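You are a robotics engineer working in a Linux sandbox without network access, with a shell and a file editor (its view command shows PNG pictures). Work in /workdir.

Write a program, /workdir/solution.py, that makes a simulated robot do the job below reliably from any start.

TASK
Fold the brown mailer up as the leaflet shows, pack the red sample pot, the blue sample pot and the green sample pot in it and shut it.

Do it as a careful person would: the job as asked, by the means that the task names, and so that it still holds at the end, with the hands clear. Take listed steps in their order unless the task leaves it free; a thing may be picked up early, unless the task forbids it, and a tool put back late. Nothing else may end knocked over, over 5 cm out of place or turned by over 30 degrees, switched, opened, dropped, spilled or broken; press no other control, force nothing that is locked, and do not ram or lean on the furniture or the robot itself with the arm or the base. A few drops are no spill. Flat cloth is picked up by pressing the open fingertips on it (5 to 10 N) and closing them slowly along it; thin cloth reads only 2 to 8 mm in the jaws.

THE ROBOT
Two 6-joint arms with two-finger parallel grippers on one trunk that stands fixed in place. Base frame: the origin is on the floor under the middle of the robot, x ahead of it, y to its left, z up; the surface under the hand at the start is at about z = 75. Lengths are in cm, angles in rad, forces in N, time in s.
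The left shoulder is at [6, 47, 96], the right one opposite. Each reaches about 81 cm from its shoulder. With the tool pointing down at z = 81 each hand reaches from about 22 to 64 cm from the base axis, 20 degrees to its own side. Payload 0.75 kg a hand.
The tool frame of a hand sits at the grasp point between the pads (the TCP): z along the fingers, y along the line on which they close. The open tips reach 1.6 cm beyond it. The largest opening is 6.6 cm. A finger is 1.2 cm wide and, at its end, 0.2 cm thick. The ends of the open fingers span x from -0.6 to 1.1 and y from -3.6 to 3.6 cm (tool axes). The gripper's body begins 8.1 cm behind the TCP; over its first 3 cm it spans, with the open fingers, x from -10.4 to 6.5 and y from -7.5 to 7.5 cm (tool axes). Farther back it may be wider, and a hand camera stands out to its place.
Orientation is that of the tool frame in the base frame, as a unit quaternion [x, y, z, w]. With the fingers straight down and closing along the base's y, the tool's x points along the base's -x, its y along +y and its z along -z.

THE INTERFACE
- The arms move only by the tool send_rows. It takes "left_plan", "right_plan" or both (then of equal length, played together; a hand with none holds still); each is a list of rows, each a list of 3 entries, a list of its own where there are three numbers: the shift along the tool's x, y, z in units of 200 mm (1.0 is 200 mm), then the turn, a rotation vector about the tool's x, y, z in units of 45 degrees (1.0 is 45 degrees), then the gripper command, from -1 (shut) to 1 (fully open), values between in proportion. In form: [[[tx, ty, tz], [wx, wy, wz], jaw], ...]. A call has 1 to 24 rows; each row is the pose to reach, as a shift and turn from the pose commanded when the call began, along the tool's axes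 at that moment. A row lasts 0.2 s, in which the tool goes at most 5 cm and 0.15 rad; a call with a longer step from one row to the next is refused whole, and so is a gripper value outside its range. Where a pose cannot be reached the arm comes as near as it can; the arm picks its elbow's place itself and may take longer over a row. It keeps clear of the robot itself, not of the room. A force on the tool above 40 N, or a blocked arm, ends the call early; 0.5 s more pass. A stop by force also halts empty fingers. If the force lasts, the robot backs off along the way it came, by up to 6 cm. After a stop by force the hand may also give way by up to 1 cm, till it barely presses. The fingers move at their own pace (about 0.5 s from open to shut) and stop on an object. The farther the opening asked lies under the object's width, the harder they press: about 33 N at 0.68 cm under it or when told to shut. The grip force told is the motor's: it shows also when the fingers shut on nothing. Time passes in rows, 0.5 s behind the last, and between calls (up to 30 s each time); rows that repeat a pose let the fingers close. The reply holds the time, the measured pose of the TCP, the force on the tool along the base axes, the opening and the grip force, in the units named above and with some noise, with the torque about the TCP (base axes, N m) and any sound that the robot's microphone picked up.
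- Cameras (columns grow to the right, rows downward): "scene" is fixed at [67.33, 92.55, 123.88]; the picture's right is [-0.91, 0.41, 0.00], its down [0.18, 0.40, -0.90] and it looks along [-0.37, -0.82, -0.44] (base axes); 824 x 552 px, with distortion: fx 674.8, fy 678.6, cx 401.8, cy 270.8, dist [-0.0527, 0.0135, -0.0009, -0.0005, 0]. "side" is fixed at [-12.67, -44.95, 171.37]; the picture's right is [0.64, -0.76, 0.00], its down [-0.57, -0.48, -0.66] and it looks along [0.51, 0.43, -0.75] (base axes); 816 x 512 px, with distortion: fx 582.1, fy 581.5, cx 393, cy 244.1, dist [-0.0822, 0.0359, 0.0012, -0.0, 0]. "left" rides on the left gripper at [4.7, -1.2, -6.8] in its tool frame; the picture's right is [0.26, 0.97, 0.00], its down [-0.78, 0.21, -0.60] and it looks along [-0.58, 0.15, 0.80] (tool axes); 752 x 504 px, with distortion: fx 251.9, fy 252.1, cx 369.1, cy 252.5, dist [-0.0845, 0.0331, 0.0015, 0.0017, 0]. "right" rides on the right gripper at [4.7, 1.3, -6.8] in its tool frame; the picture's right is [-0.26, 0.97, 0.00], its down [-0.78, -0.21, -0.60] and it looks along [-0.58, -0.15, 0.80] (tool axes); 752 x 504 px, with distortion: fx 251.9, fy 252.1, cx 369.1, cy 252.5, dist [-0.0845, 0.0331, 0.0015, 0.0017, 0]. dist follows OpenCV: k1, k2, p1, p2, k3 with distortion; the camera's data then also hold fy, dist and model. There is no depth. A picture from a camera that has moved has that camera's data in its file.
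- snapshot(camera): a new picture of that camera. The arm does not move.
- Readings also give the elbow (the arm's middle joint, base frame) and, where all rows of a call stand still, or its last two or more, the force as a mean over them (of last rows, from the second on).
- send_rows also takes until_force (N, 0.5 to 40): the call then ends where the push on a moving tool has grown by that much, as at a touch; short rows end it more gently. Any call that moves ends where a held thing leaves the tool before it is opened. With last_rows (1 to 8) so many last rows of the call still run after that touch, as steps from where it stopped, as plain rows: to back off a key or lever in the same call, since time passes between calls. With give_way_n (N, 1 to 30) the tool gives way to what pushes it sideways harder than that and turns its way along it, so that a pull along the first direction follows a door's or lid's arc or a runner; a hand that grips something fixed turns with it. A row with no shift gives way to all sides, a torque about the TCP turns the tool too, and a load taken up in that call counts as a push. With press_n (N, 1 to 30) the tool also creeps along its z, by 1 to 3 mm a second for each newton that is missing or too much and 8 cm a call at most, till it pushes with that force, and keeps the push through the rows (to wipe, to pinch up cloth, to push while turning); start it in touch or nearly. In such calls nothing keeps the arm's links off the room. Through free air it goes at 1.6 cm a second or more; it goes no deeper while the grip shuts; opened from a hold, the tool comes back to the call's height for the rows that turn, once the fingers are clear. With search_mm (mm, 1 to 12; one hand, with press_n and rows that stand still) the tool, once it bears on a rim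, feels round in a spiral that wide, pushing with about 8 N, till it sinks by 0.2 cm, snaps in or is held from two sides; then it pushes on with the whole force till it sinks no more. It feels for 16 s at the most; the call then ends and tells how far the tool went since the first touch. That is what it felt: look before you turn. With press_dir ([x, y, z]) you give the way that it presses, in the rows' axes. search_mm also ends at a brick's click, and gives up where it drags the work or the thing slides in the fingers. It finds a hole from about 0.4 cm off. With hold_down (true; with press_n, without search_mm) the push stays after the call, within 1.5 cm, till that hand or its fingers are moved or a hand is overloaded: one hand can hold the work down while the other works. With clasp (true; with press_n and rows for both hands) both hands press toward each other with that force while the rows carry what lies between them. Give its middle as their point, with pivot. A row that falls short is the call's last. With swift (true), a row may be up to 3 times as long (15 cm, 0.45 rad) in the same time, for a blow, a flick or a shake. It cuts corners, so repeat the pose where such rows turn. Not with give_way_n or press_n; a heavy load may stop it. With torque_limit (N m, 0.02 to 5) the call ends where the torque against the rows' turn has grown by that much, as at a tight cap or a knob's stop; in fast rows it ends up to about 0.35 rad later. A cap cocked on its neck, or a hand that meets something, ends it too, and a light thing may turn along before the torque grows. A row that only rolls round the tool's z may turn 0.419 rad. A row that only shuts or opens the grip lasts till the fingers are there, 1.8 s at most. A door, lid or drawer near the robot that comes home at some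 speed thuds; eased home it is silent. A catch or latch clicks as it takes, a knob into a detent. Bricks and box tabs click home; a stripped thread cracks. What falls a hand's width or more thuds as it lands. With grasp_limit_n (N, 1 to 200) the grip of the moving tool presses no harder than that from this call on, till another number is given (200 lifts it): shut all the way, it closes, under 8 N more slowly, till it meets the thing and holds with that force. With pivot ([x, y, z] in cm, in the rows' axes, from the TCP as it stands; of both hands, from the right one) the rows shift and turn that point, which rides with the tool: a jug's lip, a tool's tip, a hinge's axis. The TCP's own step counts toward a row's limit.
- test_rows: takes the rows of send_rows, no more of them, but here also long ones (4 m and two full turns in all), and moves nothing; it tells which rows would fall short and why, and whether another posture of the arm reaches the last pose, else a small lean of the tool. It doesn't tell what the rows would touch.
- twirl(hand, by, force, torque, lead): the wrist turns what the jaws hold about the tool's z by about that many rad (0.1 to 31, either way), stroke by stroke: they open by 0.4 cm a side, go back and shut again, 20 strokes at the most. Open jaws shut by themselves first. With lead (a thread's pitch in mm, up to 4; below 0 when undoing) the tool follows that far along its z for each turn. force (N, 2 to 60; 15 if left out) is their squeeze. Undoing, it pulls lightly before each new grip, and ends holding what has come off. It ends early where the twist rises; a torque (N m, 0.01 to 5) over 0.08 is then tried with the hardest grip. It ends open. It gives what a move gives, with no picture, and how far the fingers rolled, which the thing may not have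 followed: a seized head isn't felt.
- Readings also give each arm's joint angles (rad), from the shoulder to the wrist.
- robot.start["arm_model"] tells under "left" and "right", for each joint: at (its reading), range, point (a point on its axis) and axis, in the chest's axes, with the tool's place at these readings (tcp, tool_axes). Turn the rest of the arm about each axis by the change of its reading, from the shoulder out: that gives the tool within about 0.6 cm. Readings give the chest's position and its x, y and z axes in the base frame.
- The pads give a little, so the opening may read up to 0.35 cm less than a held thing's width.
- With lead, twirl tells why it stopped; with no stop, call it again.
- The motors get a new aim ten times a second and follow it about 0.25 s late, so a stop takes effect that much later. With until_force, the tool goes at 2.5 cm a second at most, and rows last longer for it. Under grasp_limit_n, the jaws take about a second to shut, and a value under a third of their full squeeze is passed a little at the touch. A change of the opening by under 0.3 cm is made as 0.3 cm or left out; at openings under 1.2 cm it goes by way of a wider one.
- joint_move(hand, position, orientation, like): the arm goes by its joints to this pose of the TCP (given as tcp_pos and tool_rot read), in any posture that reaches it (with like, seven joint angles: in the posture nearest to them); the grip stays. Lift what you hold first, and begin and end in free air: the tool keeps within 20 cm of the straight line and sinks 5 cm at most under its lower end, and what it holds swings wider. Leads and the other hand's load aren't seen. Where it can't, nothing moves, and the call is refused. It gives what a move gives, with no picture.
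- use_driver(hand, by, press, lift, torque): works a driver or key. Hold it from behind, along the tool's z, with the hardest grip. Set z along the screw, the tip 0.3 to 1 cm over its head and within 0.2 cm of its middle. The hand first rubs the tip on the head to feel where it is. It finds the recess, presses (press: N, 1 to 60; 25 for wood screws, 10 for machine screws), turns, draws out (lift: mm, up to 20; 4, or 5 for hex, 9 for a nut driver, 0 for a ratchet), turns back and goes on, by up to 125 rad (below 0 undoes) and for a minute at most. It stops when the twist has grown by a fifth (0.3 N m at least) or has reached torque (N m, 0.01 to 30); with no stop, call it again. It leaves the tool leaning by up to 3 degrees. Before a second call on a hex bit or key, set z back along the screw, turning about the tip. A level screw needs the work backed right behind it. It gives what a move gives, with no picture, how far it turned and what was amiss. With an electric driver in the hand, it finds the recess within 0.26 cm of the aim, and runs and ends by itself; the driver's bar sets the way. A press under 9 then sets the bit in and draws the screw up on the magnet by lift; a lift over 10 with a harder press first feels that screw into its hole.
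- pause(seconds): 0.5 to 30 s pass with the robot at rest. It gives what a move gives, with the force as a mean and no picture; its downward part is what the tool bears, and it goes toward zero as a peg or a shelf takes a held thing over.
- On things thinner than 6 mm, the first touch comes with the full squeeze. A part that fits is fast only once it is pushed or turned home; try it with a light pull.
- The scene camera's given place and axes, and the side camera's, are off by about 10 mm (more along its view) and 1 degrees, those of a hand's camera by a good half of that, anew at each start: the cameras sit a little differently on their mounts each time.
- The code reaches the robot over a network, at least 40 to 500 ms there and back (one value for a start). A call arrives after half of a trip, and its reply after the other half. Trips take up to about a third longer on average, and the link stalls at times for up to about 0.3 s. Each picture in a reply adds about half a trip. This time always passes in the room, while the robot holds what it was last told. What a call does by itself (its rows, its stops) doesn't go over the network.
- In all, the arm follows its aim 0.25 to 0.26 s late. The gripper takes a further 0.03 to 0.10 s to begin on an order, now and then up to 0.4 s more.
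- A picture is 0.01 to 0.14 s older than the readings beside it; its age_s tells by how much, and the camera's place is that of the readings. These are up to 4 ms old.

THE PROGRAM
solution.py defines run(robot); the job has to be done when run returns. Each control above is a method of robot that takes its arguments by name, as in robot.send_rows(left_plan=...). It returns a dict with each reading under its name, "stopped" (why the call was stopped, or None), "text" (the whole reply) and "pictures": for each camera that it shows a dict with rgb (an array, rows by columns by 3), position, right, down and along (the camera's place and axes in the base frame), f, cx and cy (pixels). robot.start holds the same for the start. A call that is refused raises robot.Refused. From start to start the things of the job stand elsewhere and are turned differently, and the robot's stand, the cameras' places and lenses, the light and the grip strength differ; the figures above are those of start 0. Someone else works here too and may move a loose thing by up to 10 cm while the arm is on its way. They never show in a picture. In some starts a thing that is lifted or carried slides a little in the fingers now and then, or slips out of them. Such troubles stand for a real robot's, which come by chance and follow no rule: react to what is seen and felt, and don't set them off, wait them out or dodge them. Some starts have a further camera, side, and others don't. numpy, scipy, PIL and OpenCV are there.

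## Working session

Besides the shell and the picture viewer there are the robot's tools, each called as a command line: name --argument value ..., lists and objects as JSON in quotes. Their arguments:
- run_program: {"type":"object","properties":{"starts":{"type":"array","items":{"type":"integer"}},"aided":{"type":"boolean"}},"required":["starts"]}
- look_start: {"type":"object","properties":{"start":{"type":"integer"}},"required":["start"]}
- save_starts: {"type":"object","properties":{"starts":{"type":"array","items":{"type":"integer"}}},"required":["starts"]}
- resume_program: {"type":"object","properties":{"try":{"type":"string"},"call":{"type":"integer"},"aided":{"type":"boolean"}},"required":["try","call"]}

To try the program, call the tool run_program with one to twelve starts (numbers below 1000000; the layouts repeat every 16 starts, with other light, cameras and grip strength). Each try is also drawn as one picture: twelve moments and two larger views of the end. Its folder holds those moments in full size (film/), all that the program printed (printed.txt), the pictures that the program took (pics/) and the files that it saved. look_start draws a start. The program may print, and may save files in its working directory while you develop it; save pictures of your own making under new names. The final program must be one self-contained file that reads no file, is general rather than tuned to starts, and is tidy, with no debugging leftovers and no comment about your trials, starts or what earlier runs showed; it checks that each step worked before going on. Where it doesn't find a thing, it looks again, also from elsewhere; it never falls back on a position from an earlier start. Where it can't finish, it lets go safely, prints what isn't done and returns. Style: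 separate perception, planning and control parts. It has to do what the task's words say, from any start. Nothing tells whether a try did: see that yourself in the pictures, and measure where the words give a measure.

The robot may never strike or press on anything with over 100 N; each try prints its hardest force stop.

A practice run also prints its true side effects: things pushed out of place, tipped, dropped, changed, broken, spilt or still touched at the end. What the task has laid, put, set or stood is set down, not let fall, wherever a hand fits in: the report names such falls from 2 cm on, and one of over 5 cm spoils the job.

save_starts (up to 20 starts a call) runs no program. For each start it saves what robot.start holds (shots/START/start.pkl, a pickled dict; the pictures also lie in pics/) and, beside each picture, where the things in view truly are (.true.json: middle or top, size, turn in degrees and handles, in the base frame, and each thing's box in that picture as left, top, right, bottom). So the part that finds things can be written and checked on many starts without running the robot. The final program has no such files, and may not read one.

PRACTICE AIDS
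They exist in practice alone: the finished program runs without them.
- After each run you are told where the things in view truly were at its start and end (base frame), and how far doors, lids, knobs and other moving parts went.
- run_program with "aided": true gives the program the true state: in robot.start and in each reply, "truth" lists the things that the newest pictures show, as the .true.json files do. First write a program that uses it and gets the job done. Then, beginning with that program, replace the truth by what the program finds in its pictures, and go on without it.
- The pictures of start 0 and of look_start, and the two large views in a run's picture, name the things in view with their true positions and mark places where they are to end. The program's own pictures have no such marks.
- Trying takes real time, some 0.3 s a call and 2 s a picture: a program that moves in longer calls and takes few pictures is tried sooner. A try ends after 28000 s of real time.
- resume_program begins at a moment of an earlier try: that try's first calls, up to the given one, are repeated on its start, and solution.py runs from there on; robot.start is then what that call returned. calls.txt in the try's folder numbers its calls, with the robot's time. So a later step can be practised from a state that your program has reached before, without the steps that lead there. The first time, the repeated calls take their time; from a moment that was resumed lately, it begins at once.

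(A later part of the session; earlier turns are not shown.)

```bash
cd /workdir && sed -n 1,360p src/d_plan.py
```

```text
# ======================================================================================
# Planning
# ======================================================================================

# One station of a hand's path: its tip frame, its opening and the force it should give there.
Way = namedtuple("Way", "pose width push", defaults=(OPEN, np.zeros(3)))
# One hand keeps the mailer in one of the holds while the other follows the paths; the unheld ones need no hold.
Work = namedtuple("Work", "holder holds worker paths unheld", defaults=((),))
POT_GRIP, POT_OPENING, POT_LOOSE = 1.8, 5.6, 4.6


def placed(place, ways):
    """Ways given in the mailer's frame, in the base frame."""
    return [Way(place @ way.pose, way.width, place[:3, :3] @ way.push) for way in ways]


def eased(ways):
    return [Way(way.pose, way.width) for way in ways]


def between(a, b, share):
    return Way(blend(a.pose, b.pose, share), a.width + share * (b.width - a.width), a.push + share * (b.push - a.push))


def subdivide(first, ways, step, turn):
    """The path from first through the ways, in steps no longer than these (cm, rad)."""
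    steps = []
    for a, b in zip([first, *ways], ways):
        distance, angle = apart(a.pose, b.pose)
        count = int(max(1, np.ceil(distance / step), np.ceil(angle / turn)))
        steps += [between(a, b, (i + 1) / count) for i in range(count)]
    return steps


def shortest_route(nodes, weights, passable):
    """The cheapest chain of passable links from the first node to the second, or None."""
    nodes = np.array(nodes)
    costs = np.linalg.norm((nodes[:, None] - nodes[None]) * weights, axis=2)
    costs += 0.1 * costs[0, 1] + 1e-6
    checked = set()
    for _ in range(600):
        lengths, before = dijkstra(costs, indices=0, return_predecessors=True)
        if np.isinf(lengths[1]):
            break
        chain = [1]
        while chain[0]:
            chain.insert(0, before[chain[0]])
        for link in zip(chain, chain[1:]):
            if link not in checked and not passable(*nodes[list(link)]):
                costs[link] = costs[link[::-1]] = np.inf
                break
            checked.add(link)
        else:
            return list(nodes[chain[1:]])
    return None


def level_route(start, goal, gap):
    """Spots (x, y, heading) that lead from start to goal with room to spare, as gap tells it."""
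    ends, weights = np.array([start, goal]), np.array([1, 1, 0.35])
    rooms = np.array([gap(end) for end in ends])

    def clear(spot):
        away = np.linalg.norm((ends - spot) * weights, axis=1)
        return gap(spot) > min(2.0, *(rooms + 0.2 * away - 0.4))

    def passable(a, b):
        return all(map(clear, np.linspace(a, b, int(np.linalg.norm((b - a) * weights)) + 2)))

    if passable(*ends):
        return list(ends)
    chance = np.random.default_rng(0)
    for spread in (4, 8):
        nodes = start + (goal - start) * chance.uniform(size=(150, 1)) + chance.normal(size=(150, 3)) * [spread, spread, 12]
        route = shortest_route([*ends, *filter(clear, nodes)], weights, passable)
        if route:
            return [start, *route]
    raise Trouble("no free way over the table")


def halfway(start, goal):
    """A posture near the middle between two in which the wrist is not stretched out."""
    return max((start + (goal - start) * share for share in (0.5, 0.4, 0.6, 0.3, 0.7)),
               key=lambda q: min(abs(q[4]), BENT_WRIST))


def straight_legs(arm, start, goal):
    """A move of the joints, cut into legs on which the tool swings little from its straight line."""
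    path = np.array([apply(arm.forward(q), -TIP[:3, 3]) for q in np.linspace(start, goal, 9)])
    swing = np.linalg.norm(path - np.linspace(path[0], path[-1], 9), axis=1).max()
    if swing < 12 and path[:, 2].min() > min(path[0, 2], path[-1, 2]) - 3 and np.abs(goal - start).max() < 2.2:
        return [goal]
    middle = halfway(start, goal)
    return straight_legs(arm, start, middle) + straight_legs(arm, middle, goal)


def platform_gap(balls, slack=0.5):
    """How far the spheres are from the robot's platform; the robot itself keeps the big parts farther off."""
    x, _, z, r = balls.T
    gaps = np.hypot(np.maximum(x - PLATFORM_FRONT, 0), np.maximum(z - PLATFORM_TOP, 0)) - r
    return (gaps - np.where(r > 2.4, max(slack, 2.2), slack)).min()


class Room:
    """What is known to stand on the table, and how the arms keep clear of it."""
    FAR, NEAR, ENOUGH = 67.0, 67.0, 1.5
    cooler = None

    def __init__(self, hands):
        self.hands = hands
        self.mailer, self.board, self.pots = None, None, {}

    def cooler_gaps(self, points):
        """How far the points are from the water cooler, a box with a bowed front."""
        if self.cooler is None:
            return np.full(len(points), np.inf)
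        x, y, z = apply(inverse(self.cooler), points).T
        return np.max([np.hypot(np.minimum(x - 18.5, 0), y) - 21.5, np.abs(y) - 12.5, z - 27], 0)

    def depth_in_table(self, points):
        """How far the points lie behind the table's front edge, which runs square to a cooler that stands near by."""
        if self.cooler is None:
            return np.inf
        return apply(inverse(self.cooler), points)[..., 0].min() + TAPS_BEHIND_EDGE

    def fixed_gap(self, balls, fingers=True):
        """How far the spheres are from the table, the robot's platform, the pots and the things beyond them."""
        x, y, z, r = balls.T
        solid = np.ones(len(r), bool) if fingers else r > 1
        gaps = [(z - r - TABLE)[solid], platform_gap(balls), self.cooler_gaps(balls[:, :3]) - r]
        for pot in self.pots.values():
            beside = np.maximum(np.hypot(x - pot[0], y - pot[1]) - POT_RADIUS, 0)
            gaps.append(np.hypot(beside, np.maximum(z - pot[2], 0)) - r)
        edge = -25 if self.board is None else self.board[:, 1].mean() - 22
        gaps.append(np.linalg.norm(np.maximum([39 - x, y - edge, z - TABLE - 28], 0), axis=0) - r)
        return min(gap.min() for gap in gaps)

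    @staticmethod
    def ball_gap(balls, others):
        return (cdist(balls[:, :3], others[:, :3]) - balls[:, 3:] - others[:, 3]).min()

    def free_gap(self, hand, width, alone=False):
        """A function that tells how far the arm is from everything in a posture; alone, the other arm doesn't count."""
        others, card = hand.other().balls(), cKDTree(self.mailer.points())

        def gap(q):
            balls = hand.arm.balls(q, width)
            return min(self.fixed_gap(balls), np.inf if alone else self.ball_gap(balls, others) - 0.5,
                       (card.query(balls[:, :3])[0] - balls[:, 3]).min() - 0.4)
        return gap

    def route(self, hand, goal, width):
        """Postures that lead the arm to the goal through free air, with as much room to spare as can be had."""
        arm, gap = hand.arm, self.free_gap(hand, width)
        ends = [(arm.forward(q)[:3, 3], gap(q)) for q in (hand.q, goal)]
        farthest = np.max([(self.FAR, self.NEAR), arm.extent(hand.q) + 1, arm.extent(goal) + 1], 0)

        def clear(q, care):
            tip = arm.forward(q)[:3, 3]
            needed = min(4 * care, *(room - 0.3 + 0.2 * care * np.linalg.norm(tip - end) for end, room in ends))
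            return gap(q) > needed and np.all(arm.extent(q) < farthest + 5 * (1 - care))

        def passable(a, b, care):
            count = int(np.abs(b - a) @ [55, 50, 45, 14, 22, 12] / 3) + 2
            return all(clear(a + (b - a) * share, care) for share in (np.arange(1, count) * 0.618) % 1)

        if passable(hand.q, goal, 1.0):
            return [goal]
        nodes, chance = [], np.random.default_rng(0)
        for q in (hand.q, goal):
            T = arm.forward(q)
            for rise, back in ((6, 0), (12, 0), (22, 0), (0, 7), (6, 7), (14, 10)):
                nodes += arm.postures(shifted(T, rise * UP - back * T[:3, 2]))
            for lift, bend in ((0.2, 0.1), (0.5, 0.45), (0.8, 0.7), (1.1, 0.9), (0.8, 0.3), (1.3, 0.7)):
                nodes += [np.r_[q[:3] + [0, -lift, bend], wrist[3:]] for wrist in (hand.q, goal)]
        for spread, care in ((0.5, 1.0), (1.0, 0.85), (1.0, 0.65), (1.5, 0.4)):
            shares = chance.uniform(size=(60, 1))
            nodes += list(hand.q + (goal - hand.q) * shares + [0, -0.25, -0.15, 0, 0, 0]
                          + spread * chance.normal(size=(60, 6)) * [0.3, 0.35, 0.35, 0.5, 0.5, 0.5])
            free = [q for q in nodes if hand.within_limits(q) > 0.05 and abs(q[4]) > BENT_WRIST and clear(q, care)]
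            route = shortest_route([hand.q, goal, *free], np.array([2, 2, 2, 1, 1, 0.7]), partial(passable, care=care))
            if route:
                return route
        raise Trouble(f"no free way for the {hand.name} arm")

    def margin(self, hand, ways, q, others, slack=0.0):
        """The least margin (cm) to obstacles and joint limits on a path begun in posture q."""
        least, last, ahead = np.inf, ways[0], [ways[0], *subdivide(ways[0], ways[1:], 5.0, 0.3)]
        while ahead:
            following = hand.posture(ahead[0].pose, q)
            if following is None:
                return -np.inf
            if np.abs(following - q).max() > 0.6:
                if np.max(np.divide(apart(last.pose, ahead[0].pose), (1.5, 0.09))) < 1:
                    return -np.inf
                ahead.insert(0, between(last, ahead[0], 0.5))
                continue
            q, last = following, ahead.pop(0)
            balls = hand.arm.balls(q, last.width)
            least = min(least, 15 * hand.within_limits(q), 7 * abs(q[4]) - 0.5, 5 * (q[2] - BENT_ELBOW),
                        self.fixed_gap(balls, fingers=False), platform_gap(balls, slack),
                        self.FAR - np.max(balls[:, 0] + balls[:, 3]),
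                        self.depth_in_table(last.pose[:3, 3]) + 0.3 if last.pose[2, 3] < TABLE + 1 else np.inf,
                        np.inf if others is None else self.ball_gap(balls, others))
        return least

    def best_posture(self, hand, ways, others=None, slack=0.0):
        """The posture in which to begin a path, and the path's margin."""
        options = [(q, self.margin(hand, ways, q, others, slack)) for q in hand.arm.postures(ways[0].pose)]

        def merit(option):
            q, margin = option
            return min(margin, self.ENOUGH) - 0.02 * np.abs(q - hand.q).sum() - 0.3 * max(abs(q[3]), abs(q[5]), 2.1)
        return max(options, key=merit, default=(None, -np.inf))

    def footprint_gap(self, angles):
        """A function that tells how far the mailer, so folded, is from the other things at any place."""
        local = Mailer(np.eye(4), angles).points()[::2]
        things = [at_height(polygon_grid(self.board, 0.8), TABLE + BOARD)]
        things += [pot + [*np.multiply(cos_sin(a), POT_RADIUS), -z] for pot in self.pots.values()
                   if not self.in_mailer(pot) for a in range(0, 360, 30) for z in (0, 1.5)]
        tree = cKDTree(np.vstack(things))

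        def gap(place):
            x, y, z = (points := apply(place, local)).T
            high = z > TABLE + 2
            return min(tree.query(points, distance_upper_bound=6)[0].min() - 0.4, self.FAR + 4 - x.max(),
                       np.min(x[high] - PLATFORM_FRONT, initial=np.inf), x.min() - 12, self.cooler_gaps(points).min(),
                       self.depth_in_table(apply(place, PANELS["base"].rim)))
        return gap

    def work_margin(self, place, work, hold, needed):
        """The least margin of a piece of work with the mailer at about this place; ends early below needed."""
        taking = [*placed(set_down(place), hold), Way(place @ hold[-1].pose, hold[-1].width)]
        q, least = self.best_posture(work.holder, taking, slack=self.ENOUGH)
        if least < needed:
            return least
        holding = work.holder.arm.balls(work.holder.posture(place @ hold[-1].pose, q), hold[-1].width)
        for path, others in [*((path, holding) for path in work.paths), *((path, None) for path in work.unheld)]:
            least = min(least, self.best_posture(work.worker, placed(place, path), others, self.ENOUGH)[1])
            if least < needed:
                break
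        return least

    def resting_place(self, near):
        """The nearest place at which the mailer can stand flat on the table, clear of the other things."""
        gap = self.footprint_gap(self.mailer.angles | lying_flat(self.mailer.angles))
        shifts = sorted(((dx, dy, 0) for dx in range(-6, 7) for dy in range(-4, 13)), key=np.linalg.norm)
        return next((place for shift in shifts if gap(place := on_table(*spot_of(near) + shift)) > 0.8), set_down(near))

    def choose_place(self, liked, shape, work, tilt=np.eye(4), staying=0.3):
        """The place and the hold that leave the work enough margin, near the liked (x, y, heading).

        The mailer stays where it is unless another place is better by staying."""
        gap, here = self.footprint_gap(shape), spot_of(self.mailer.place)

        def cost(spot):
            return 0.04 * np.linalg.norm((spot - liked) * [1, 1, 0.3]) - staying * (spot is here)

        def best_of(spots, best):
            for spot in sorted(spots, key=cost):
                needed, place = max(best[0] + cost(spot), 0.0), on_table(*spot) @ tilt
                if needed >= self.ENOUGH:
                    break
                free = min(self.ENOUGH, gap(place))
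                for hold in work.holds if free > max(needed, 0.5) else []:
                    margin = min(free, self.work_margin(place, work, hold, needed))
                    if margin > needed:
                        best, needed = (margin - cost(spot), spot, hold), margin
            return best
        coarse = product(range(-8, 9, 2), np.arange(-9, 17, 1.5), range(-28, 29, 7))
        best = best_of([here, *np.add(liked, list(coarse))], (-np.inf, None, None))
        if best[1] is None:
            raise Trouble("no room to work on the mailer")
        if best[1] is not here:
            best = best_of(best[1] + np.multiply(list(product((-1, 0, 1), repeat=3)), (1, 0.75, 3.5)), best)
        return on_table(*best[1]) @ tilt, best[2]

    def slide_route(self, goal):
        """Places through which the mailer slides to the goal without meeting the other things.

        It goes tipped as it is at that end of the way at which it is tipped more."""
        gap, tipped = self.footprint_gap(self.mailer.angles), min(self.mailer.place, goal, key=lambda T: T[2, 2])
        tilt = inverse(set_down(tipped)) @ tipped
        spots = level_route(spot_of(self.mailer.place), spot_of(goal), lambda spot: gap(on_table(*spot) @ tilt))
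        return [on_table(*spot) @ tilt for spot in spots]

    def drag_leg(self, goal):
        """The first places of a slide, as far as the blank may go unwatched: it strays by a share of its way."""
        gap, (start, *places) = self.footprint_gap(self.mailer.angles), self.slide_route(goal)
        leg, count = [start], 0
        for place in places:
            for step in subdivide(Way(leg[-1]), [Way(place)], 1.0, 0.04):
                count += 1
                if count > max(4, 3 * gap(step.pose)):
                    return [*leg, step.pose]
            leg.append(place)
        return leg

    def drag_path(self, hand, places):
        """The tip poses that drag the blank through these places, from the spot on it that leaves most room.

        Close to its shoulder the arm is too stiff to press gently."""
        middle, options = blend(places[0], places[-1], 0.5), []
        for spots, best in ((TURNING_SPOTS, self.ENOUGH), (SLIDING_SPOTS, 0.2)):
            for press in drag_presses(hand.arm, middle, spots):
                path = [place @ press for place in places]
                margin = self.best_posture(hand, [Way(T) for T in (shifted(path[0], 4 * UP), *path)])[1]
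                reach = min(np.linalg.norm(T[:2, 3] - hand.arm.shoulder[:2]) for T in path)
                options.append((min(margin, card_gap([Way(press)], self.mailer.angles), 0.3 * (reach - 28), best), path))
        return max(options, key=lambda option: option[0])[1]

    def pot_route(self, hand, goal):
        """Tip poses that take a held pot upright, at its present height, to above the goal."""
        start, free = hand.way.pose, self.free_gap(hand, 2 * POT_RADIUS)

        def tip(spot):
            return pose(rot_z(np.radians(spot[2])) @ start[:3, :3], [*spot[:2], start[2, 3]])

        def gap(spot):
            q = hand.posture(tip(spot), hand.q)
            return -np.inf if q is None or abs(q[4]) < 0.15 else free(q)
        turn = np.degrees(difference(goal, start)[5])
        return [tip(spot) for spot in level_route(np.r_[start[:2, 3], 0], np.r_[goal[:2, 3], turn], gap)]

    def in_mailer(self, point):
        u, v, _ = apply(inverse(self.mailer.place), point)
        return abs(u) < HALF_DEPTH and abs(v) < HALF_WIDTH

    def packed(self, colour):
        return colour in self.pots and self.in_mailer(self.pots[colour])

    def pot_top(self, point):
        """The middle of the lid of a pot that stands at this point: in the mailer, on the board or on the table."""
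        floor = CARD if self.in_mailer([*point[:2], TABLE]) else BOARD if self.depth_in_board(point) > 0 else 0
        return np.array([*point[:2], TABLE + floor + POT_HEIGHT])

    def without(self, *colours):
        """The room as it is once these pots are out of the way."""
        room = copy(self)
        room.pots = {name: pot for name, pot in self.pots.items() if name not in colours}
        return room

    def depth_in_board(self, point):
        return -np.inf if self.board is None else cv2.pointPolygonTest(
            np.float32(self.board), tuple(map(float, point[:2])), True)

    def transfer(self, hand, pot, releases, needed):
        """The path from a grasp of the pot to one of the releases that leaves most margin, if more than needed.

        The hand may grasp a little more upright than it lets go."""
        gap, best = self.free_gap(hand, POT_OPENING, alone=True), (needed, None)
        for release in releases:
            for righting, turn in product((0, 8) if hand.name == "left" else (0,), (0, -20, 20, -40, 40, -60, -80)):
                held = pose(rot_z(np.radians(turn)) @ release[:3, :3], pot - POT_GRIP * UP)
                grasp = turn_about(held[:3, 3], unit(np.cross(UP, held[:3, 2])), righting) @ held
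                ways = [Way(T, POT_OPENING) for T in (shifted(grasp, 6 * UP), grasp, shifted(held, 8 * UP))]
                ways += setting_down(release)
                q, margin = self.best_posture(hand, ways)
                if margin > best[0]:
```

```bash
cd /workdir && sed -n 360,690p src/d_plan.py
```

```text
                if margin > best[0]:
                    margin = min(margin, gap(q), gap(hand.posture(grasp, q)) + 0.3, self.ENOUGH)
                    best = max(best, (margin - 0.002 * abs(turn) - 0.03 * righting, ways), key=lambda option: option[0])
            if best[0] > self.ENOUGH - 0.3:
                break
        return best[1]

    def choose_transfer(self, colour):
        """The hand that moves a pot next, and its path: the left into the mailer, else the right to within its reach."""
        room, (left, right) = self.without(colour), self.hands.values()
        pot, release = self.pots[colour], self.mailer.place @ pot_release(colour)
        for needed in (0.6, 0.1):
            if ways := room.transfer(left, pot, [release], needed - 0.25):
                return left, ways
            for spot in self.handover_spots():
                azimuth = np.degrees(np.arctan2(*(spot - right.arm.shoulder)[1::-1]))
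                releases = [pose(leaning(azimuth - turn, lean), spot - POT_GRIP * UP)
                            for lean in (5, 18, 30, 42) for turn in (0, 30)]
                if room.transfer(left, spot, [release], needed) and (ways := room.transfer(right, pot, releases, needed)):
                    return right, ways
        raise Trouble(f"no hand gets the {colour} pot to the mailer")

    def handover_spots(self):
        """Free spots for a pot within the reach of both hands, the handiest first."""
        card = cKDTree(self.mailer.points()[:, :2])
        spots = [(x, y) for x in np.arange(26, 49, 2.0) for y in np.arange(-14, 14, 2.0)]
        spots = [spot for spot in spots if abs(self.depth_in_board(spot)) > 3 and card.query(spot)[0] > 5.5
                 and self.depth_in_table([*spot, TABLE]) > 5
                 and all(np.linalg.norm(pot[:2] - spot) > 7 for pot in self.pots.values())]
        return [self.pot_top(spot) for spot in sorted(spots, key=lambda spot: np.linalg.norm(np.subtract(spot, (33, 1))))]

    def blinds(self, hand, balls):
        """The spheres that may stand before a hand's camera."""
        pots = [[*(pot - UP * POT_HEIGHT / 2), 2.8] for pot in self.pots.values()]
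        return np.vstack([balls[:FINGER_BALLS], hand.other().balls(), *pots])

    def viewpoints(self, hand, points, azimuths, leans, distances, count):
        """Free postures from which the hand's camera sees the most of these points, each with the share that it sees."""
        gap, chance, found = self.free_gap(hand, OPEN), np.random.default_rng(0), []
        for _ in range(100 * count):
            sight = leaning(chance.uniform(*sorted(azimuths)), chance.uniform(*leans), chance.uniform(-180, 180))
            R = sight @ rot_y(np.radians(14))
            T = pose(R, points.mean(0) - sight[:, 2] * chance.uniform(*distances) - R @ hand.mount[:3, 3])
            for q in hand.arm.postures(T):
                if (hand.within_limits(q) > 0.08 and abs(q[4]) > BENT_WRIST and hand.arm.extent(q)[1] < self.NEAR
                        and gap(q) > 3.5):
                    x, y, z = apply(inverse(T @ hand.mount), points).T
                    hidden = out_of_sight((T @ hand.mount)[:3, 3], points, self.blinds(hand, hand.arm.balls(q, OPEN)))
                    found.append((np.mean((np.abs(x) < 1.35 * z) & (np.abs(y) < 0.95 * z) & ~hidden), q))
            if len(found) >= 3 * count:
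                break
        return sorted(found, key=lambda pair: -pair[0])[:count]


def telling_postures(hand, options, target, count):
    """The postures whose pictures of the target tell most about the joints' offsets."""
    def information(q):
        _, points, axes = hand.arm.chain(q)
        J = np.c_[np.cross(axes, target - points), axes].T
        J = np.c_[J, np.eye(6)[:, [0, 1, 5]]] / sigmas_of(0.1, 0.4)[:, None]
        return J.T @ J
    known, chosen = np.diag(np.r_[np.full(6, 400.0), 1e-2, 1e-2, 1.0]), [hand.q]
    for _ in range(count):
        options = [q for q in options if np.abs(q - chosen[-1]).max() > 0.4] or options
        chosen.append(max(options, key=lambda q: np.linalg.slogdet(known + information(q))[1]
                          - 0.05 * np.abs(q - chosen[-1]).sum()))
        known = known + information(chosen[-1])
    return chosen[1:]


# ---- paths, in the mailer's frame

TIPPED = 13
# Fingertips turn the blank best on a side strip, whose narrow panels rub the table close to them.
TURNING_SPOTS = [(u, v, lean) for u, lean in ((0, 0), (-1.8, 0), (1.8, 0), (1.8, -14)) for v in (-15.9, 15.9)]
SLIDING_SPOTS = [(9, 0, 0), (18, 0, 0), (0, 0, 0)]


def card_gap(ways, angles):
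    """How far the gripper, but for its fingertips, keeps from the mailer's raised panels."""
    card = Mailer(np.eye(4), angles).points()
    tree = cKDTree(np.vstack([card[card[:, 2] > 1], -100 * UP]))
    balls = np.vstack([gripper_balls(way.pose, way.width) for way in ways])
    return (tree.query(balls[:, :3])[0] - balls[:, 3])[balls[:, 3] > 0.6].min() - CARD / 2


def drag_presses(arm, place, spots):
    """Two fingertips on these spots (u, v, lean), across the arm, so that its softest joint lets both bear alike."""
    shoulder = apply(inverse(place), arm.shoulder)
    return [pose(leaning(np.degrees(np.arctan2(v - shoulder[1], u - shoulder[0])), lean), [u, v, CARD]) for u, v, lean in spots]


def dragging(path):
    """The steps of fingertips that slide the blank along a path of tip poses (base frame).

    The blank only turns while it slides, so a turn is made with strokes to and fro, and the wrist winds up first."""
    winding = np.clip(0.7 * difference(path[-1], path[0])[5], -0.05, 0.05)
    path, poses = [path[0], *(nudged(T, np.r_[np.zeros(5), winding]) for T in path[1:])], []
    for a, b in zip(path, path[1:]):
        distance, angle = apart(a, b)
        strokes = int(np.ceil(max(0, 35 * angle - distance - 1) / 5))
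        count = int(max(distance / 0.7, 10 * strokes, angle / 0.04)) + 1
        for share in np.arange(1, count + 1) / count:
            T = blend(a, b, share)
            poses.append(shifted(T, T[:3, 0] * 1.25 * (1 - np.cos(2 * np.pi * strokes * share))))
    return [Way(T) for T in poses]


def strip_hold(v, lean):
    """The right hand pins the flat right strip down."""
    return [Way(pose(leaning(90, lean), [0, -v, z])) for z in (5, CARD)]


def edge_lift(edge, inward, length, angle):
    """The outer finger's pad against a flat flap's edge, once friction has lifted the flap by this angle."""
    R = leaning(np.degrees(np.arctan2(inward[1], inward[0])), 10, -90)
    c, s = cos_sin(angle)
    outward, onward = UP * s - inward * c, UP * c + inward * s
    pad = edge + inward * length + outward * (length - np.interp(angle, [60, 90], [0, 0.5]))
    push = onward * np.interp(angle, [0, 35], [0, 1.5]) - outward * np.interp(angle, [10, 60], [2.5, 1.0])
    return Way(pose(R, pad + R[:, 1] * np.sign(R[2, 1]) * OPEN / 2), OPEN, push)


def ear_lift(end, angle):
    return edge_lift(np.array([8.3 * end, HALF_WIDTH + EAR, 0]), np.array([0, -1.0, 0]), EAR, angle)


def ear_grasp(end, wall, ear, out=0.0, width=0.0):
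    """The fingers round the left ear of a wall, with the wall and the ear at these angles."""
    (c, s), (ce, se), (cs, ss) = cos_sin(wall), cos_sin(ear), cos_sin(30)
    up_wall, off_wall = np.array([end * c, 0, s]), np.array([-end * s, 0, c])
    along_ear = ce * np.array([0, 1.0, 0]) + se * off_wall
    z, x = -cs * along_ear - ss * up_wall, ss * along_ear - cs * up_wall
    tip = np.array([HALF_DEPTH * end, HALF_WIDTH, CARD / 2]) + 2.3 * up_wall + (1.9 + out) * along_ear
    return Way(pose(np.c_[x, np.cross(z, x), z], tip), width)


def wall_swing(end, beyond):
    """Swings a wall by its ear from beyond this angle far over the base, so that it springs back to upright."""
    stations = ((15, 54), (30, 50), (45, 43), (60, 32), (75, 18), (90, 0), (105, -15), (120, -25), (135, -32),
                (150, -36), (165, -38), (175, -39))
    return [ear_grasp(end, wall, ear) for wall, ear in stations if wall > beyond + 5]


def wall_return(end):
    """Brings the wall back upright and leaves its ear a little raised."""
    return [*wall_swing(end, 80)[-2::-1], ear_grasp(end, 90, 30), ear_grasp(end, 90, 15),
            ear_grasp(end, 90, 15, out=7, width=4)]


def rolled_over(ways):
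    """A path along an ear with the hand rolled half round, so that its motor keeps off the robot's platform."""
    return [way._replace(pose=way.pose @ pose(rot_y(np.radians(5)) @ rot_z(np.pi), 0)) for way in ways]


def tipping(side, angles):
    """The motion that raises one side of the mailer, and the creases that the table bends on the other.

    Ears that still stick out keep the outer wall under them flat."""
    if angles[part_name(-side, "outer")] > 45:
        return turn_about(np.array([0, -side * STRIP_HINGE, 0]), [side, 0, 0], TIPPED), {}
    return turn_about(np.array([0, -side * (STRIP_HINGE + WALL), 0]), [side, 0, 0], TIPPED), strip_shape(-side, 0, TIPPED)


def approach(way, distance):
    """A way and the one before it, from which the fingers come straight on."""
    return [way._replace(pose=shifted(way.pose, -distance * way.pose[:3, 2]), push=np.zeros(3)), way]


def wall_hold(side, v, lean, roll):
    """The hand on this side takes the front wall between its fingers."""
    return approach(Way(pose(leaning(-90 * side, lean, roll), [-HALF_DEPTH, v, 3.5]), 3.5), 5.5)


def balanced_holds(side):
    """Holds near the line about which the tipped mailer balances."""
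    return [wall_hold(side, 0.8, 40, 180), wall_hold(side, 0.8, 35, 0)]


def aside_holds(side):
    """Holds that leave the other side of the mailer free."""
    return [wall_hold(side, v * side, lean, 180) for v, lean in ((3, 35), (3, 42), (4, 24), (5.3, 10))]


def flap_fold(hinge, outward, inward, R, crease, radii, last):
    """One fingertip pushes a flap over to the last angle, while the other keeps behind the panel that it hangs on."""
    ways = []
    for angle in range(-40, last + 1, 15):
        (c, s), radius = cos_sin(angle), np.interp(angle, [95, 140], radii)
        offset = radius * s + np.interp(angle, [70, 110], [-0.35, 0.2])
        width = max(1.4, offset + np.interp(angle, [100, 135], [1.2, 0.4]))
        push = 0.6 * crease_moment(max(angle, 0), crease) / radius * (inward * max(c, 0) - outward * s)
        ways.append(Way(pose(R, hinge + outward * radius * c + inward * (offset - width / 2)), width, push))
    return [*approach(ways[0], 5), *ways[1:]]


def ear_fold(end, side, wall, lean=64):
    """Folds an ear in, and at the end brings its wall upright from this angle."""
    foot = np.array([HALF_DEPTH * end, HALF_WIDTH * side, 0])
    ways = flap_fold(foot + 2.7 * UP, np.array([0, side, 0]), np.array([-end, 0, 0]), leaning(-90 * side, lean),
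                     crease=5.6, radii=(3.5, 3.0), last=140)
    return [placed(turn_about(foot, [0, end, 0], np.interp(i, [9, 13], [90 - wall, 0])), [way])[0] for i, way in enumerate(ways)]


def on_inner_wall(side, outer, inner, u, radius):
    """A point on the face of the inner wall that lay on the table, and the way in which it is pushed."""
    frame = Mailer(np.eye(4), strip_shape(side, outer, inner)).frames[part_name(side, "inner")]
    return apply(frame, [u, side * (STRIP_HINGE + WALL + STRIP_TOP + radius), -CARD / 2]), frame[:3, 2]


def strip_raise(side, lean=70):
    """Shut fingers go under a side strip and bend it up over the base."""
    ways = []
    for outer, inner in ((-6, -6), (8, 10), (20, 27), (35, 48), (50, 70), (65, 92), (78, 112), (90, 132), (92, 155)):
        point, onward = on_inner_wall(side, outer, inner, -1.5, 4.2)
        tip = point - onward * np.interp(inner, [0, 60], [1.8, 0.3])
        ways.append(Way(pose(leaning(-90 * side, lean), tip), 0.0, onward * crease_moment(max(outer, 0), 12) / 10.5))
    return [ways[0]._replace(pose=shifted(ways[0].pose, [0, 4.5 * side, 0.5])), *ways]


def roll_push(side, radius, outer, inner):
    """One fingertip pushes the inner wall over, this far from its crease, while the other keeps outside the outer wall."""
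    point, onward = on_inner_wall(side, outer, inner, 0.6, np.interp(inner, [100, 230], [radius - 0.4, radius]))
    point = point - onward * np.interp(inner, [80, 120, 180], [0.8, 0.2, 0])
    beyond = STRIP_HINGE + WALL * cos_sin(outer)[0] + np.interp(inner, [195, 215, 250], [1.0, 0.6, 0.2])
    width = np.clip(beyond - point[1] * side, 1.4 if inner < 200 else 0, OPEN)
    inward = np.interp(outer, [50, 90], [0, 1.5]) * np.interp(inner, [205, 230], [1, 0])
    down = np.interp(inner, [110, 190, 230, 255], [0, 3, 2.5, 0]) * 3.9 / radius
    return Way(pose(leaning(0, 20, 180), point + [0, side * width / 2, 0]), width, np.array([0, -side * inward, -down]))


def strip_roll(side, outer=53, inner=84, tilt=27):
    """Rolls a side strip, raised to these angles, over the ears; the last two ways shut the fingers on it.

    One that is half rolled already is first pushed upright by the outer finger, with the hand tilted."""
    push = partial(roll_push, side, 4.8 if inner - outer < 70 else 4.1)
    if inner - outer < 70:
        upright = max(inner + 105 - outer, 135)
        ways = [push(*station) for station in np.linspace((outer, inner), (90, upright), 6)]
        away = -on_inner_wall(side, outer, inner, 0, 0)[1]
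        shifts = (2 * away + 4 * UP, 1.5 * away)
    else:
        upright, R, ways = min(inner + 88 - outer, 215), rot_exp([-side * np.radians(tilt), 0, 0]) @ leaning(0, 20, 180), []
        for angle in np.linspace(outer - 2, 90, 5):
            c, s = cos_sin(angle)
            pad = np.array([0.6, side * (STRIP_HINGE + 5.4 * c + 0.2), 5.4 * s])
            ways.append(Way(pose(R, pad - R[:, 1] * np.sign(R[1, 1]) * side * OPEN / 2), OPEN, np.array([0, -side * 2.5 * s, 0])))
        ways += [between(ways[-1], push(90, upright), share) for share in (0.35, 0.7, 1)]
        shifts = (np.array([0, side, 0]) - 4 * R[:, 2], np.array([0, side, 0]))
    ways += [push(90, angle) for angle in range(150, 271, 15) if angle > upright + 4]
    return [Way(shifted(ways[0].pose, shift), ways[0].width) for shift in shifts] + ways


def strip_grasp(side):
    """The fingers come down on both sides of a wall that is rolled in but not yet locked."""
    way = Way(pose(leaning(0, 20, 180), [0.6, side * (STRIP_HINGE - 0.9), 1.8]), 4.0)
    return [Way(shifted(way.pose, height * UP), way.width) for height in (8.5, 5.5, 0)]


def pot_release(colour):
    """The tip's pose where a pot is set down; the pots stand staggered, so that the fingers have room."""
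    u, v, azimuth, lean = {"red": (2.4, -3.2, -15, 24), "blue": (2.4, 3.2, 15, 24), "green": (-1.3, 0, 0, 11)}[colour]
    return pose(leaning(azimuth, lean, 180), [u, v, CARD + POT_HEIGHT - POT_GRIP])


def setting_down(release):
    return [Way(shifted(release, rise * UP), POT_LOOSE) for rise in (8, 0)]


LID_FOOT = np.array([HALF_DEPTH, 0, WALL + CARD / 2])


def lid_hold(side, lean=75, depth=1.5):
    """The hand on this side takes the upright lid between its fingers, this far past the flat wing."""
    tip = LID_FOOT + [0, side * (WING_HINGE - depth), 6.7 - 0.45 * depth]
    return approach(Way(pose(leaning(-90 * side, lean), tip), 4.0), 7 + depth)


def wall_righting(back):
    """The open right hand forks the flat wing and swings the back wall from this angle to just past upright."""
    fork = approach(Way(pose(leaning(75, 75), LID_FOOT + [0, -10, 8.5]), 3.0), 5.5)
    stations = [placed(turn_about(np.array([HALF_DEPTH, 0, 0]), [0, 1, 0], 90 - angle), fork)
                for angle in (*np.linspace(back, 101, 4), 92)]
    return [stations[0][0], *(way for _, way in stations), stations[-1][0]]


def wing_fold(side, lean=72):
    """Folds a wing in and ends far over it, where the fingers keep the mailer from turning."""
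    return flap_fold(LID_FOOT + [0, side * WING_HINGE, 6.3], np.array([0, side, 0]), np.array([-1, 0, 0]),
                     leaning(-90 * side, lean), crease=10.3, radii=(3.7, 3.9), last=155)


def tuck_roll(lean=84):
    """The left hand takes the tuck flap from the side, turns it about its crease and half way back, and leaves."""
    crease = LID_FOOT + LID * UP
    grasp = Way(pose(leaning(-90, lean, 180), crease + [0, 5.8, 2.9]), 4.0)
    turns = [Way(turn_about(crease, [0, -1, 0], angle) @ grasp.pose, 0.0) for angle in (*range(0, 136, 15), 115, 95, 75)]
    return [*approach(grasp, 5), *turns, approach(turns[-1]._replace(width=3.5), 4)[0]]


def corner_pinch(angles, spare=0.0):
    """The fingers over the corner between the lid and the tuck flap; on an upright lid they come from the left."""
    frames, crease = Mailer(np.eye(4), angles).frames, PANELS["tuck"].hinge
    on_lid, on_tuck = (apply(frames[name], crease + [way, 0, -CARD / 2]) for name, way in (("lid", -3.2), ("tuck", 3.2)))
    middle = (on_lid + on_tuck) / 2
    R = fingers_along(middle - apply(frames["lid"], crease), on_lid - on_tuck)
    R = R @ rot_y(np.radians(np.interp(angles["lid"], [0, 65], [-42, 0])))
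    along, across = frames["lid"][:3, 0], frames["lid"][:3, 2]
    push = across * crease_moment(max(angles["lid"], 0), 16.5) / 10 - along * np.interp(angles["lid"], [30, 65], [4, 0])
    return Way(pose(R, middle), min(np.linalg.norm(on_lid - on_tuck) + spare, OPEN), push)


def lid_push(lid, lean, width, force):
    """One fingertip on the lid, the other out in front of it."""
    frame = Mailer(np.eye(4), {"back": 90, "lid": lid}).frames["lid"]
    R, (c, s) = leaning(0, lean, 90), cos_sin(lean)
    pad = apply(frame, PANELS["tuck"].hinge + [-3.2, 0, -CARD / 2])
    return Way(pose(R, pad - np.array([c, 0, s]) * width / 2), width, frame[:3, 2] * force)


def shutting(angles):
    """Pinches the tuck flap in, leads it behind the front wall, lets it go and presses the lid home."""
    over = corner_pinch(angles, spare=1.2)._replace(push=np.zeros(3))
    ways = [*approach(over, 5), *(corner_pinch(angles | {"tuck": tuck}) for tuck in np.linspace(angles["tuck"], 120, 4))]
    ways += [corner_pinch({"back": np.interp(lid, [0, 30], [angles["back"], 90]), "lid": lid, "tuck": 120})
             for lid in range(10, 71, 10)]
    return ways + [lid_push(*station) for station in ((72, 28, 4.2, 3), (73, 18, 6.2, 3), (80, 15, 6.4, 4), (90, 15, 6.4, 8))]
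```

```bash
cd /workdir && cat src/e_move.py
```

```text
# ======================================================================================
# Control
# ======================================================================================

class Refusal(Trouble):
    """The robot did not take an order."""


class Link:
    """The robot, with its hands, its newest readings and the number of clicks that it has heard."""

    def __init__(self, robot):
        self.robot, self.reply, self.greys, self.clicks = robot, robot.start, defaultdict(list), 0
        self.hands = {name: Hand(self, name) for name in HANDS}

    def call(self, control, **arguments):
        try:
            self.reply = getattr(self.robot, control)(**arguments)
        except self.robot.Refused as refusal:
            raise Refusal(f"{control} was refused: {refusal}") from refusal
        if self.stopped():
            for hand in self.hands.values():
                hand.motors = hand.readings()
        return self.listen(self.reply)

    def stopped(self):
        """Whether the last call ended early; the robot then takes the measured poses as the commanded ones."""
        return bool(self.reply["stopped"]) or "now the measured one" in self.reply["text"]

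    def listen(self, reply):
        self.clicks += "".join(re.findall("heard: .*", reply["text"])).count("click")
        return reply

    def wait(self, seconds):
        self.call("pause", seconds=seconds)

    def view(self, camera):
        return View(self.listen(self.robot.snapshot(camera=camera))["pictures"][camera], self.greys[camera])


class Hand:
    """Leads one soft arm along true tip poses, making up for its joints' offsets, sag, friction and give."""
    STIFFNESS = np.array([43, 265, 227, 10, 37, 10.4]) * 100
    PLAY = np.array([2.5, 16, 6.5, 2.5, 3, 2.5]) * 1e-3
    TURNING = np.array([0.6, 1.0, 0.8, 0.3, 0.5, 0.3])
    SAG = np.array([0, -0.021, -0.007, 0, 0, 0])

    def __init__(self, link, name):
        self.link, self.name, self.arm = link, name, Arm(link.reply, name)
        self.offsets, self.bias, self.drift = np.zeros(6), np.zeros(6), np.zeros(6)
        self.mount = inverse(self.tip()) @ View(link.reply["pictures"][name], link.greys[name]).camera
        self.way = Way(self.tip(), self.width())
        self.restart()

    def read(self, key):
        return self.link.reply[f"{self.name}_{key}"]

    def other(self):
        return next(hand for hand in self.link.hands.values() if hand is not self)

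    def readings(self):
        return np.array(self.read("joint angles"))[JOINTS]

    def joints(self):
        return self.readings() + self.offsets

    def tip(self):
        return self.arm.forward(self.joints())

    def width(self):
        return self.read("grip_width")

    def balls(self):
        return self.arm.balls(self.joints(), self.width())

    def within_limits(self, q):
        return self.arm.room(q - self.offsets)

    def posture(self, T, near):
        options = [q for q in self.arm.postures(T) if self.within_limits(q) > 0.02]
        return min(options, key=lambda q: np.abs(q - near).sum(), default=None)

    def restart(self):
        """Takes the measured pose as the commanded one."""
        self.q = self.loaded = self.joints()
        self.motors, self.way = self.readings(), Way(self.tip(), self.way.width)

    def calibrate(self, offsets):
        change, self.offsets = offsets - self.offsets, offsets
        self.q, self.loaded = self.q + change, self.loaded + change
        self.way = self.way._replace(pose=self.arm.forward(self.q))

    def aim(self, way):
        """Advances to a way; gives the motor angles that bring the tip there with its push."""
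        q = self.posture(way.pose, self.q)
        if q is None or np.abs(q - self.q).max() > 0.7:
            raise Trouble(f"the {self.name} arm cannot follow its path")
        T, points, axes = self.arm.chain(q)
        loaded = q + np.cross(axes, T[:3, 3] - points) @ way.push / self.STIFFNESS
        self.drift = np.clip(self.drift + (loaded - self.loaded) / 0.002, -1, 1)
        self.q, self.loaded, self.way = q, loaded, way
        return loaded - self.offsets + self.bias + self.PLAY * self.drift

    def tool(self, motors):
        return self.arm.forward(motors) @ inverse(TIP)

    def targets(self, ways):
        """Advances along the ways; gives the motor angles and the opening for each."""
        state = (self.q, self.loaded, self.way, self.drift)
        try:
            return [(self.aim(way), way.width) for way in ways]
        except Trouble:
            self.q, self.loaded, self.way, self.drift = state
            raise

    def row(self, motors, width):
        step = inverse(self.tool(self.motors)) @ self.tool(motors)
        return [(step[:3, 3] / 20).tolist(), (rot_log(step[:3, :3]) / (np.pi / 4)).tolist(),
                float(np.clip(2 * width / OPEN - 1, -1, 1))]

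    def play(self, ways, **options):
        """Goes through the ways, about one a row, and goes on where a flap springs out of the fingers."""
        rows, last = [], self.motors
        for motors, width in self.targets(ways):
            count = int(np.max(np.divide(apart(self.tool(last), self.tool(motors)), (4.0, 0.12)))) + 1
            rows += [(last + (motors - last) * (i + 1) / count, width) for i in range(count)]
            last = motors
        while rows:
            call = rows[:24]
            reply = self.link.call("send_rows", **{f"{self.name}_plan": [self.row(*row) for row in call]}, **options)
            if sprung := re.search(r"row (\d+).*left the tool", reply["stopped"] or ""):
                rows, other = rows[int(sprung[1]):] or rows[-1:], self.other()
                other.play([other.way])
            elif self.link.stopped():
                self.way = self.way._replace(width=call[-1][1])
                self.restart()
                raise Trouble(f"a move was stopped: {reply['stopped']}")
            elif short := re.search(r"out of reach.*?row (\d+)", reply["text"]):
                reached = [(self.motors, self.width()), *call][int(short[1]) - 1:][:2]
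                self.way = self.way._replace(width=reached[1][1])
                self.restart()
                self.motors = (reached[0][0] + reached[1][0]) / 2
                raise Trouble(f"the {self.name} arm fell short of its path")
            else:
                self.motors, rows = call[-1][0], rows[24:]

    def follow(self, ways, step=1.5, turn=0.09, rest=1):
        self.play(subdivide(self.way, ways, step, turn) + ways[-1:] * rest)

    def rub(self, ways, force):
        """Goes through the ways while the robot keeps the fingertips pressed down with this force."""
        self.play(ways, press_n=force, press_dir=(self.way.pose[:3, :3].T @ -UP).tolist())

    def stiffness(self):
        """The stiffness (N/cm) of the tip against card, which gives a little too."""
        T, points, axes = self.arm.chain(self.q)
        levers = np.cross(axes, T[:3, 3] - points)
        return np.linalg.inv(levers.T @ (levers / self.STIFFNESS[:, None]) + 0.15 * np.eye(3))

    def insist(self, ways, holder, limit):
        """Goes through the ways one by one, adding up to limit to their push where the work holds the tip back.

        The ways move along with the hand that holds the work, as far as that gives way."""
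        start, extra = holder.tip(), np.zeros(3)
        for way in ways:
            give = difference(holder.tip(), start) * [1, 1, 0, 0, 0, 1]
            way, = placed(nudged(start, give) @ inverse(start), [way])
            self.follow([way._replace(push=way.push + extra)], step=0.4, rest=0)
            extra = extra + 0.75 * self.stiffness() @ self.error()
            extra *= limit / max(np.linalg.norm(extra), limit)

    def change(self, rest=1, **changes):
        self.follow([self.way._replace(**changes)], rest=rest)

    def shift(self, shift, step=1.5, **changes):
        self.follow([self.way._replace(pose=shifted(self.way.pose, shift), **changes)], step)

    def draw_back(self, distance):
        """Draws the fingers straight back by this distance, or as far as the arm can."""
        q, reached = self.q, np.zeros(3)
        for shift in np.outer(np.linspace(0, -distance, 9), self.way.pose[:3, 2]):
            following = self.posture(shifted(self.way.pose, shift), q)
            if following is None or np.abs(following - q).max() > 0.45:
                break
            q, reached = following, shift
        self.shift(reached)

    def jump(self, q):
        """Goes to a posture by the joints; where the robot finds no way, by rows along the joints' line."""
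        drift = np.sign(q - self.q)
        motors = np.clip(q - self.offsets + self.SAG + self.PLAY * drift, *(self.arm.limits + [0.02, -0.02]).T)
        T = self.tool(motors)
        try:
            self.link.call("joint_move", hand=self.name, position=T[:3, 3].tolist(),
                           orientation=Rotation.from_matrix(T[:3, :3]).as_quat().tolist(),
                           like=np.insert(motors, 2, 0.0).tolist())
            self.q, self.loaded, self.motors, self.way = q, q, motors, Way(self.arm.forward(q), self.way.width)
            self.bias, self.drift = self.SAG.copy(), drift
        except Refusal:
            line = np.linspace(self.q, q, int(np.abs(q - self.q).max() / 0.08) + 2)[1:]
            self.bias = self.SAG.copy()
            self.play([Way(self.arm.forward(p), self.way.width) for p in (*line, q, q)])
        if self.link.reply["stopped"] or np.abs(self.joints() - q).max() > 0.15:
            self.restart()
            raise Trouble(f"the {self.name} arm did not get to its posture")

    def error(self):
        return self.way.pose[:3, 3] - self.tip()[:3, 3]

    def trim(self):
        """Learns, in free air, how far the joints rest from their aims."""
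        self.bias = self.bias + self.q - self.joints()

    def settle(self, tolerance=0.15):
        """Brings the tip onto its aim, in free air, by the joints that count most in its error."""
        if np.linalg.norm(self.error()) > tolerance:
            self.link.wait(0.5)
        for _ in range(3):
            if np.linalg.norm(self.error()) < tolerance:
                break
            T, points, axes = self.arm.chain(self.q)
            levers = np.linalg.norm(np.cross(axes, T[:3, 3] - points), axis=1) + 3
            miss = self.q - self.joints()
            miss *= np.abs(miss) * levers > tolerance / 2
            self.drift = np.where(miss, self.TURNING * np.sign(miss), self.drift)
            self.bias = self.bias + 0.85 * miss
            self.change(rest=3)

    def felt(self):
        """The force that the tip gives, from how far the joints are held off their motors."""
        T, points, axes = self.arm.chain(self.joints())
        torques = self.STIFFNESS * (self.motors - self.readings() - self.PLAY * self.drift - self.bias)
        trust = 1 / (0.7 * self.STIFFNESS * self.PLAY + 4)
        return np.linalg.lstsq(np.cross(axes, T[:3, 3] - points) * trust[:, None], torques * trust, rcond=None)[0]

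    def touch_down(self, drop, force):
        """Sinks by about drop till the tips meet something, then presses with this force."""
        self.trim()
        self.shift(-UP * (drop + 0.2), step=0.3)
        for _ in range(5):
            if self.error()[2] < -0.25 or self.error()[2] < -0.1 and self.read("contact_force")[2] > 16:
                return self.shift(-UP * self.error()[2], push=-UP * force)
            self.shift(-UP * 0.3)
        raise Trouble(f"the {self.name} hand found nothing to press on")

    def let_up(self):
        """Takes pressing fingertips off without dragging the work."""
        self.follow([Way(self.tip(), self.way.width, self.way.push)])
        self.change(push=np.zeros(3))
        self.shift(5 * UP)

    def grip(self):
        """Shuts the fingers; gives the thickness between them."""
        self.change(width=0.0, rest=4)
        return self.width()

    def squeeze(self, force, width=0.0):
        """Moves the fingers to this opening, and from now on presses them together no harder than this."""
        self.play([self.way._replace(width=width)] * 6, grasp_limit_n=force)
```

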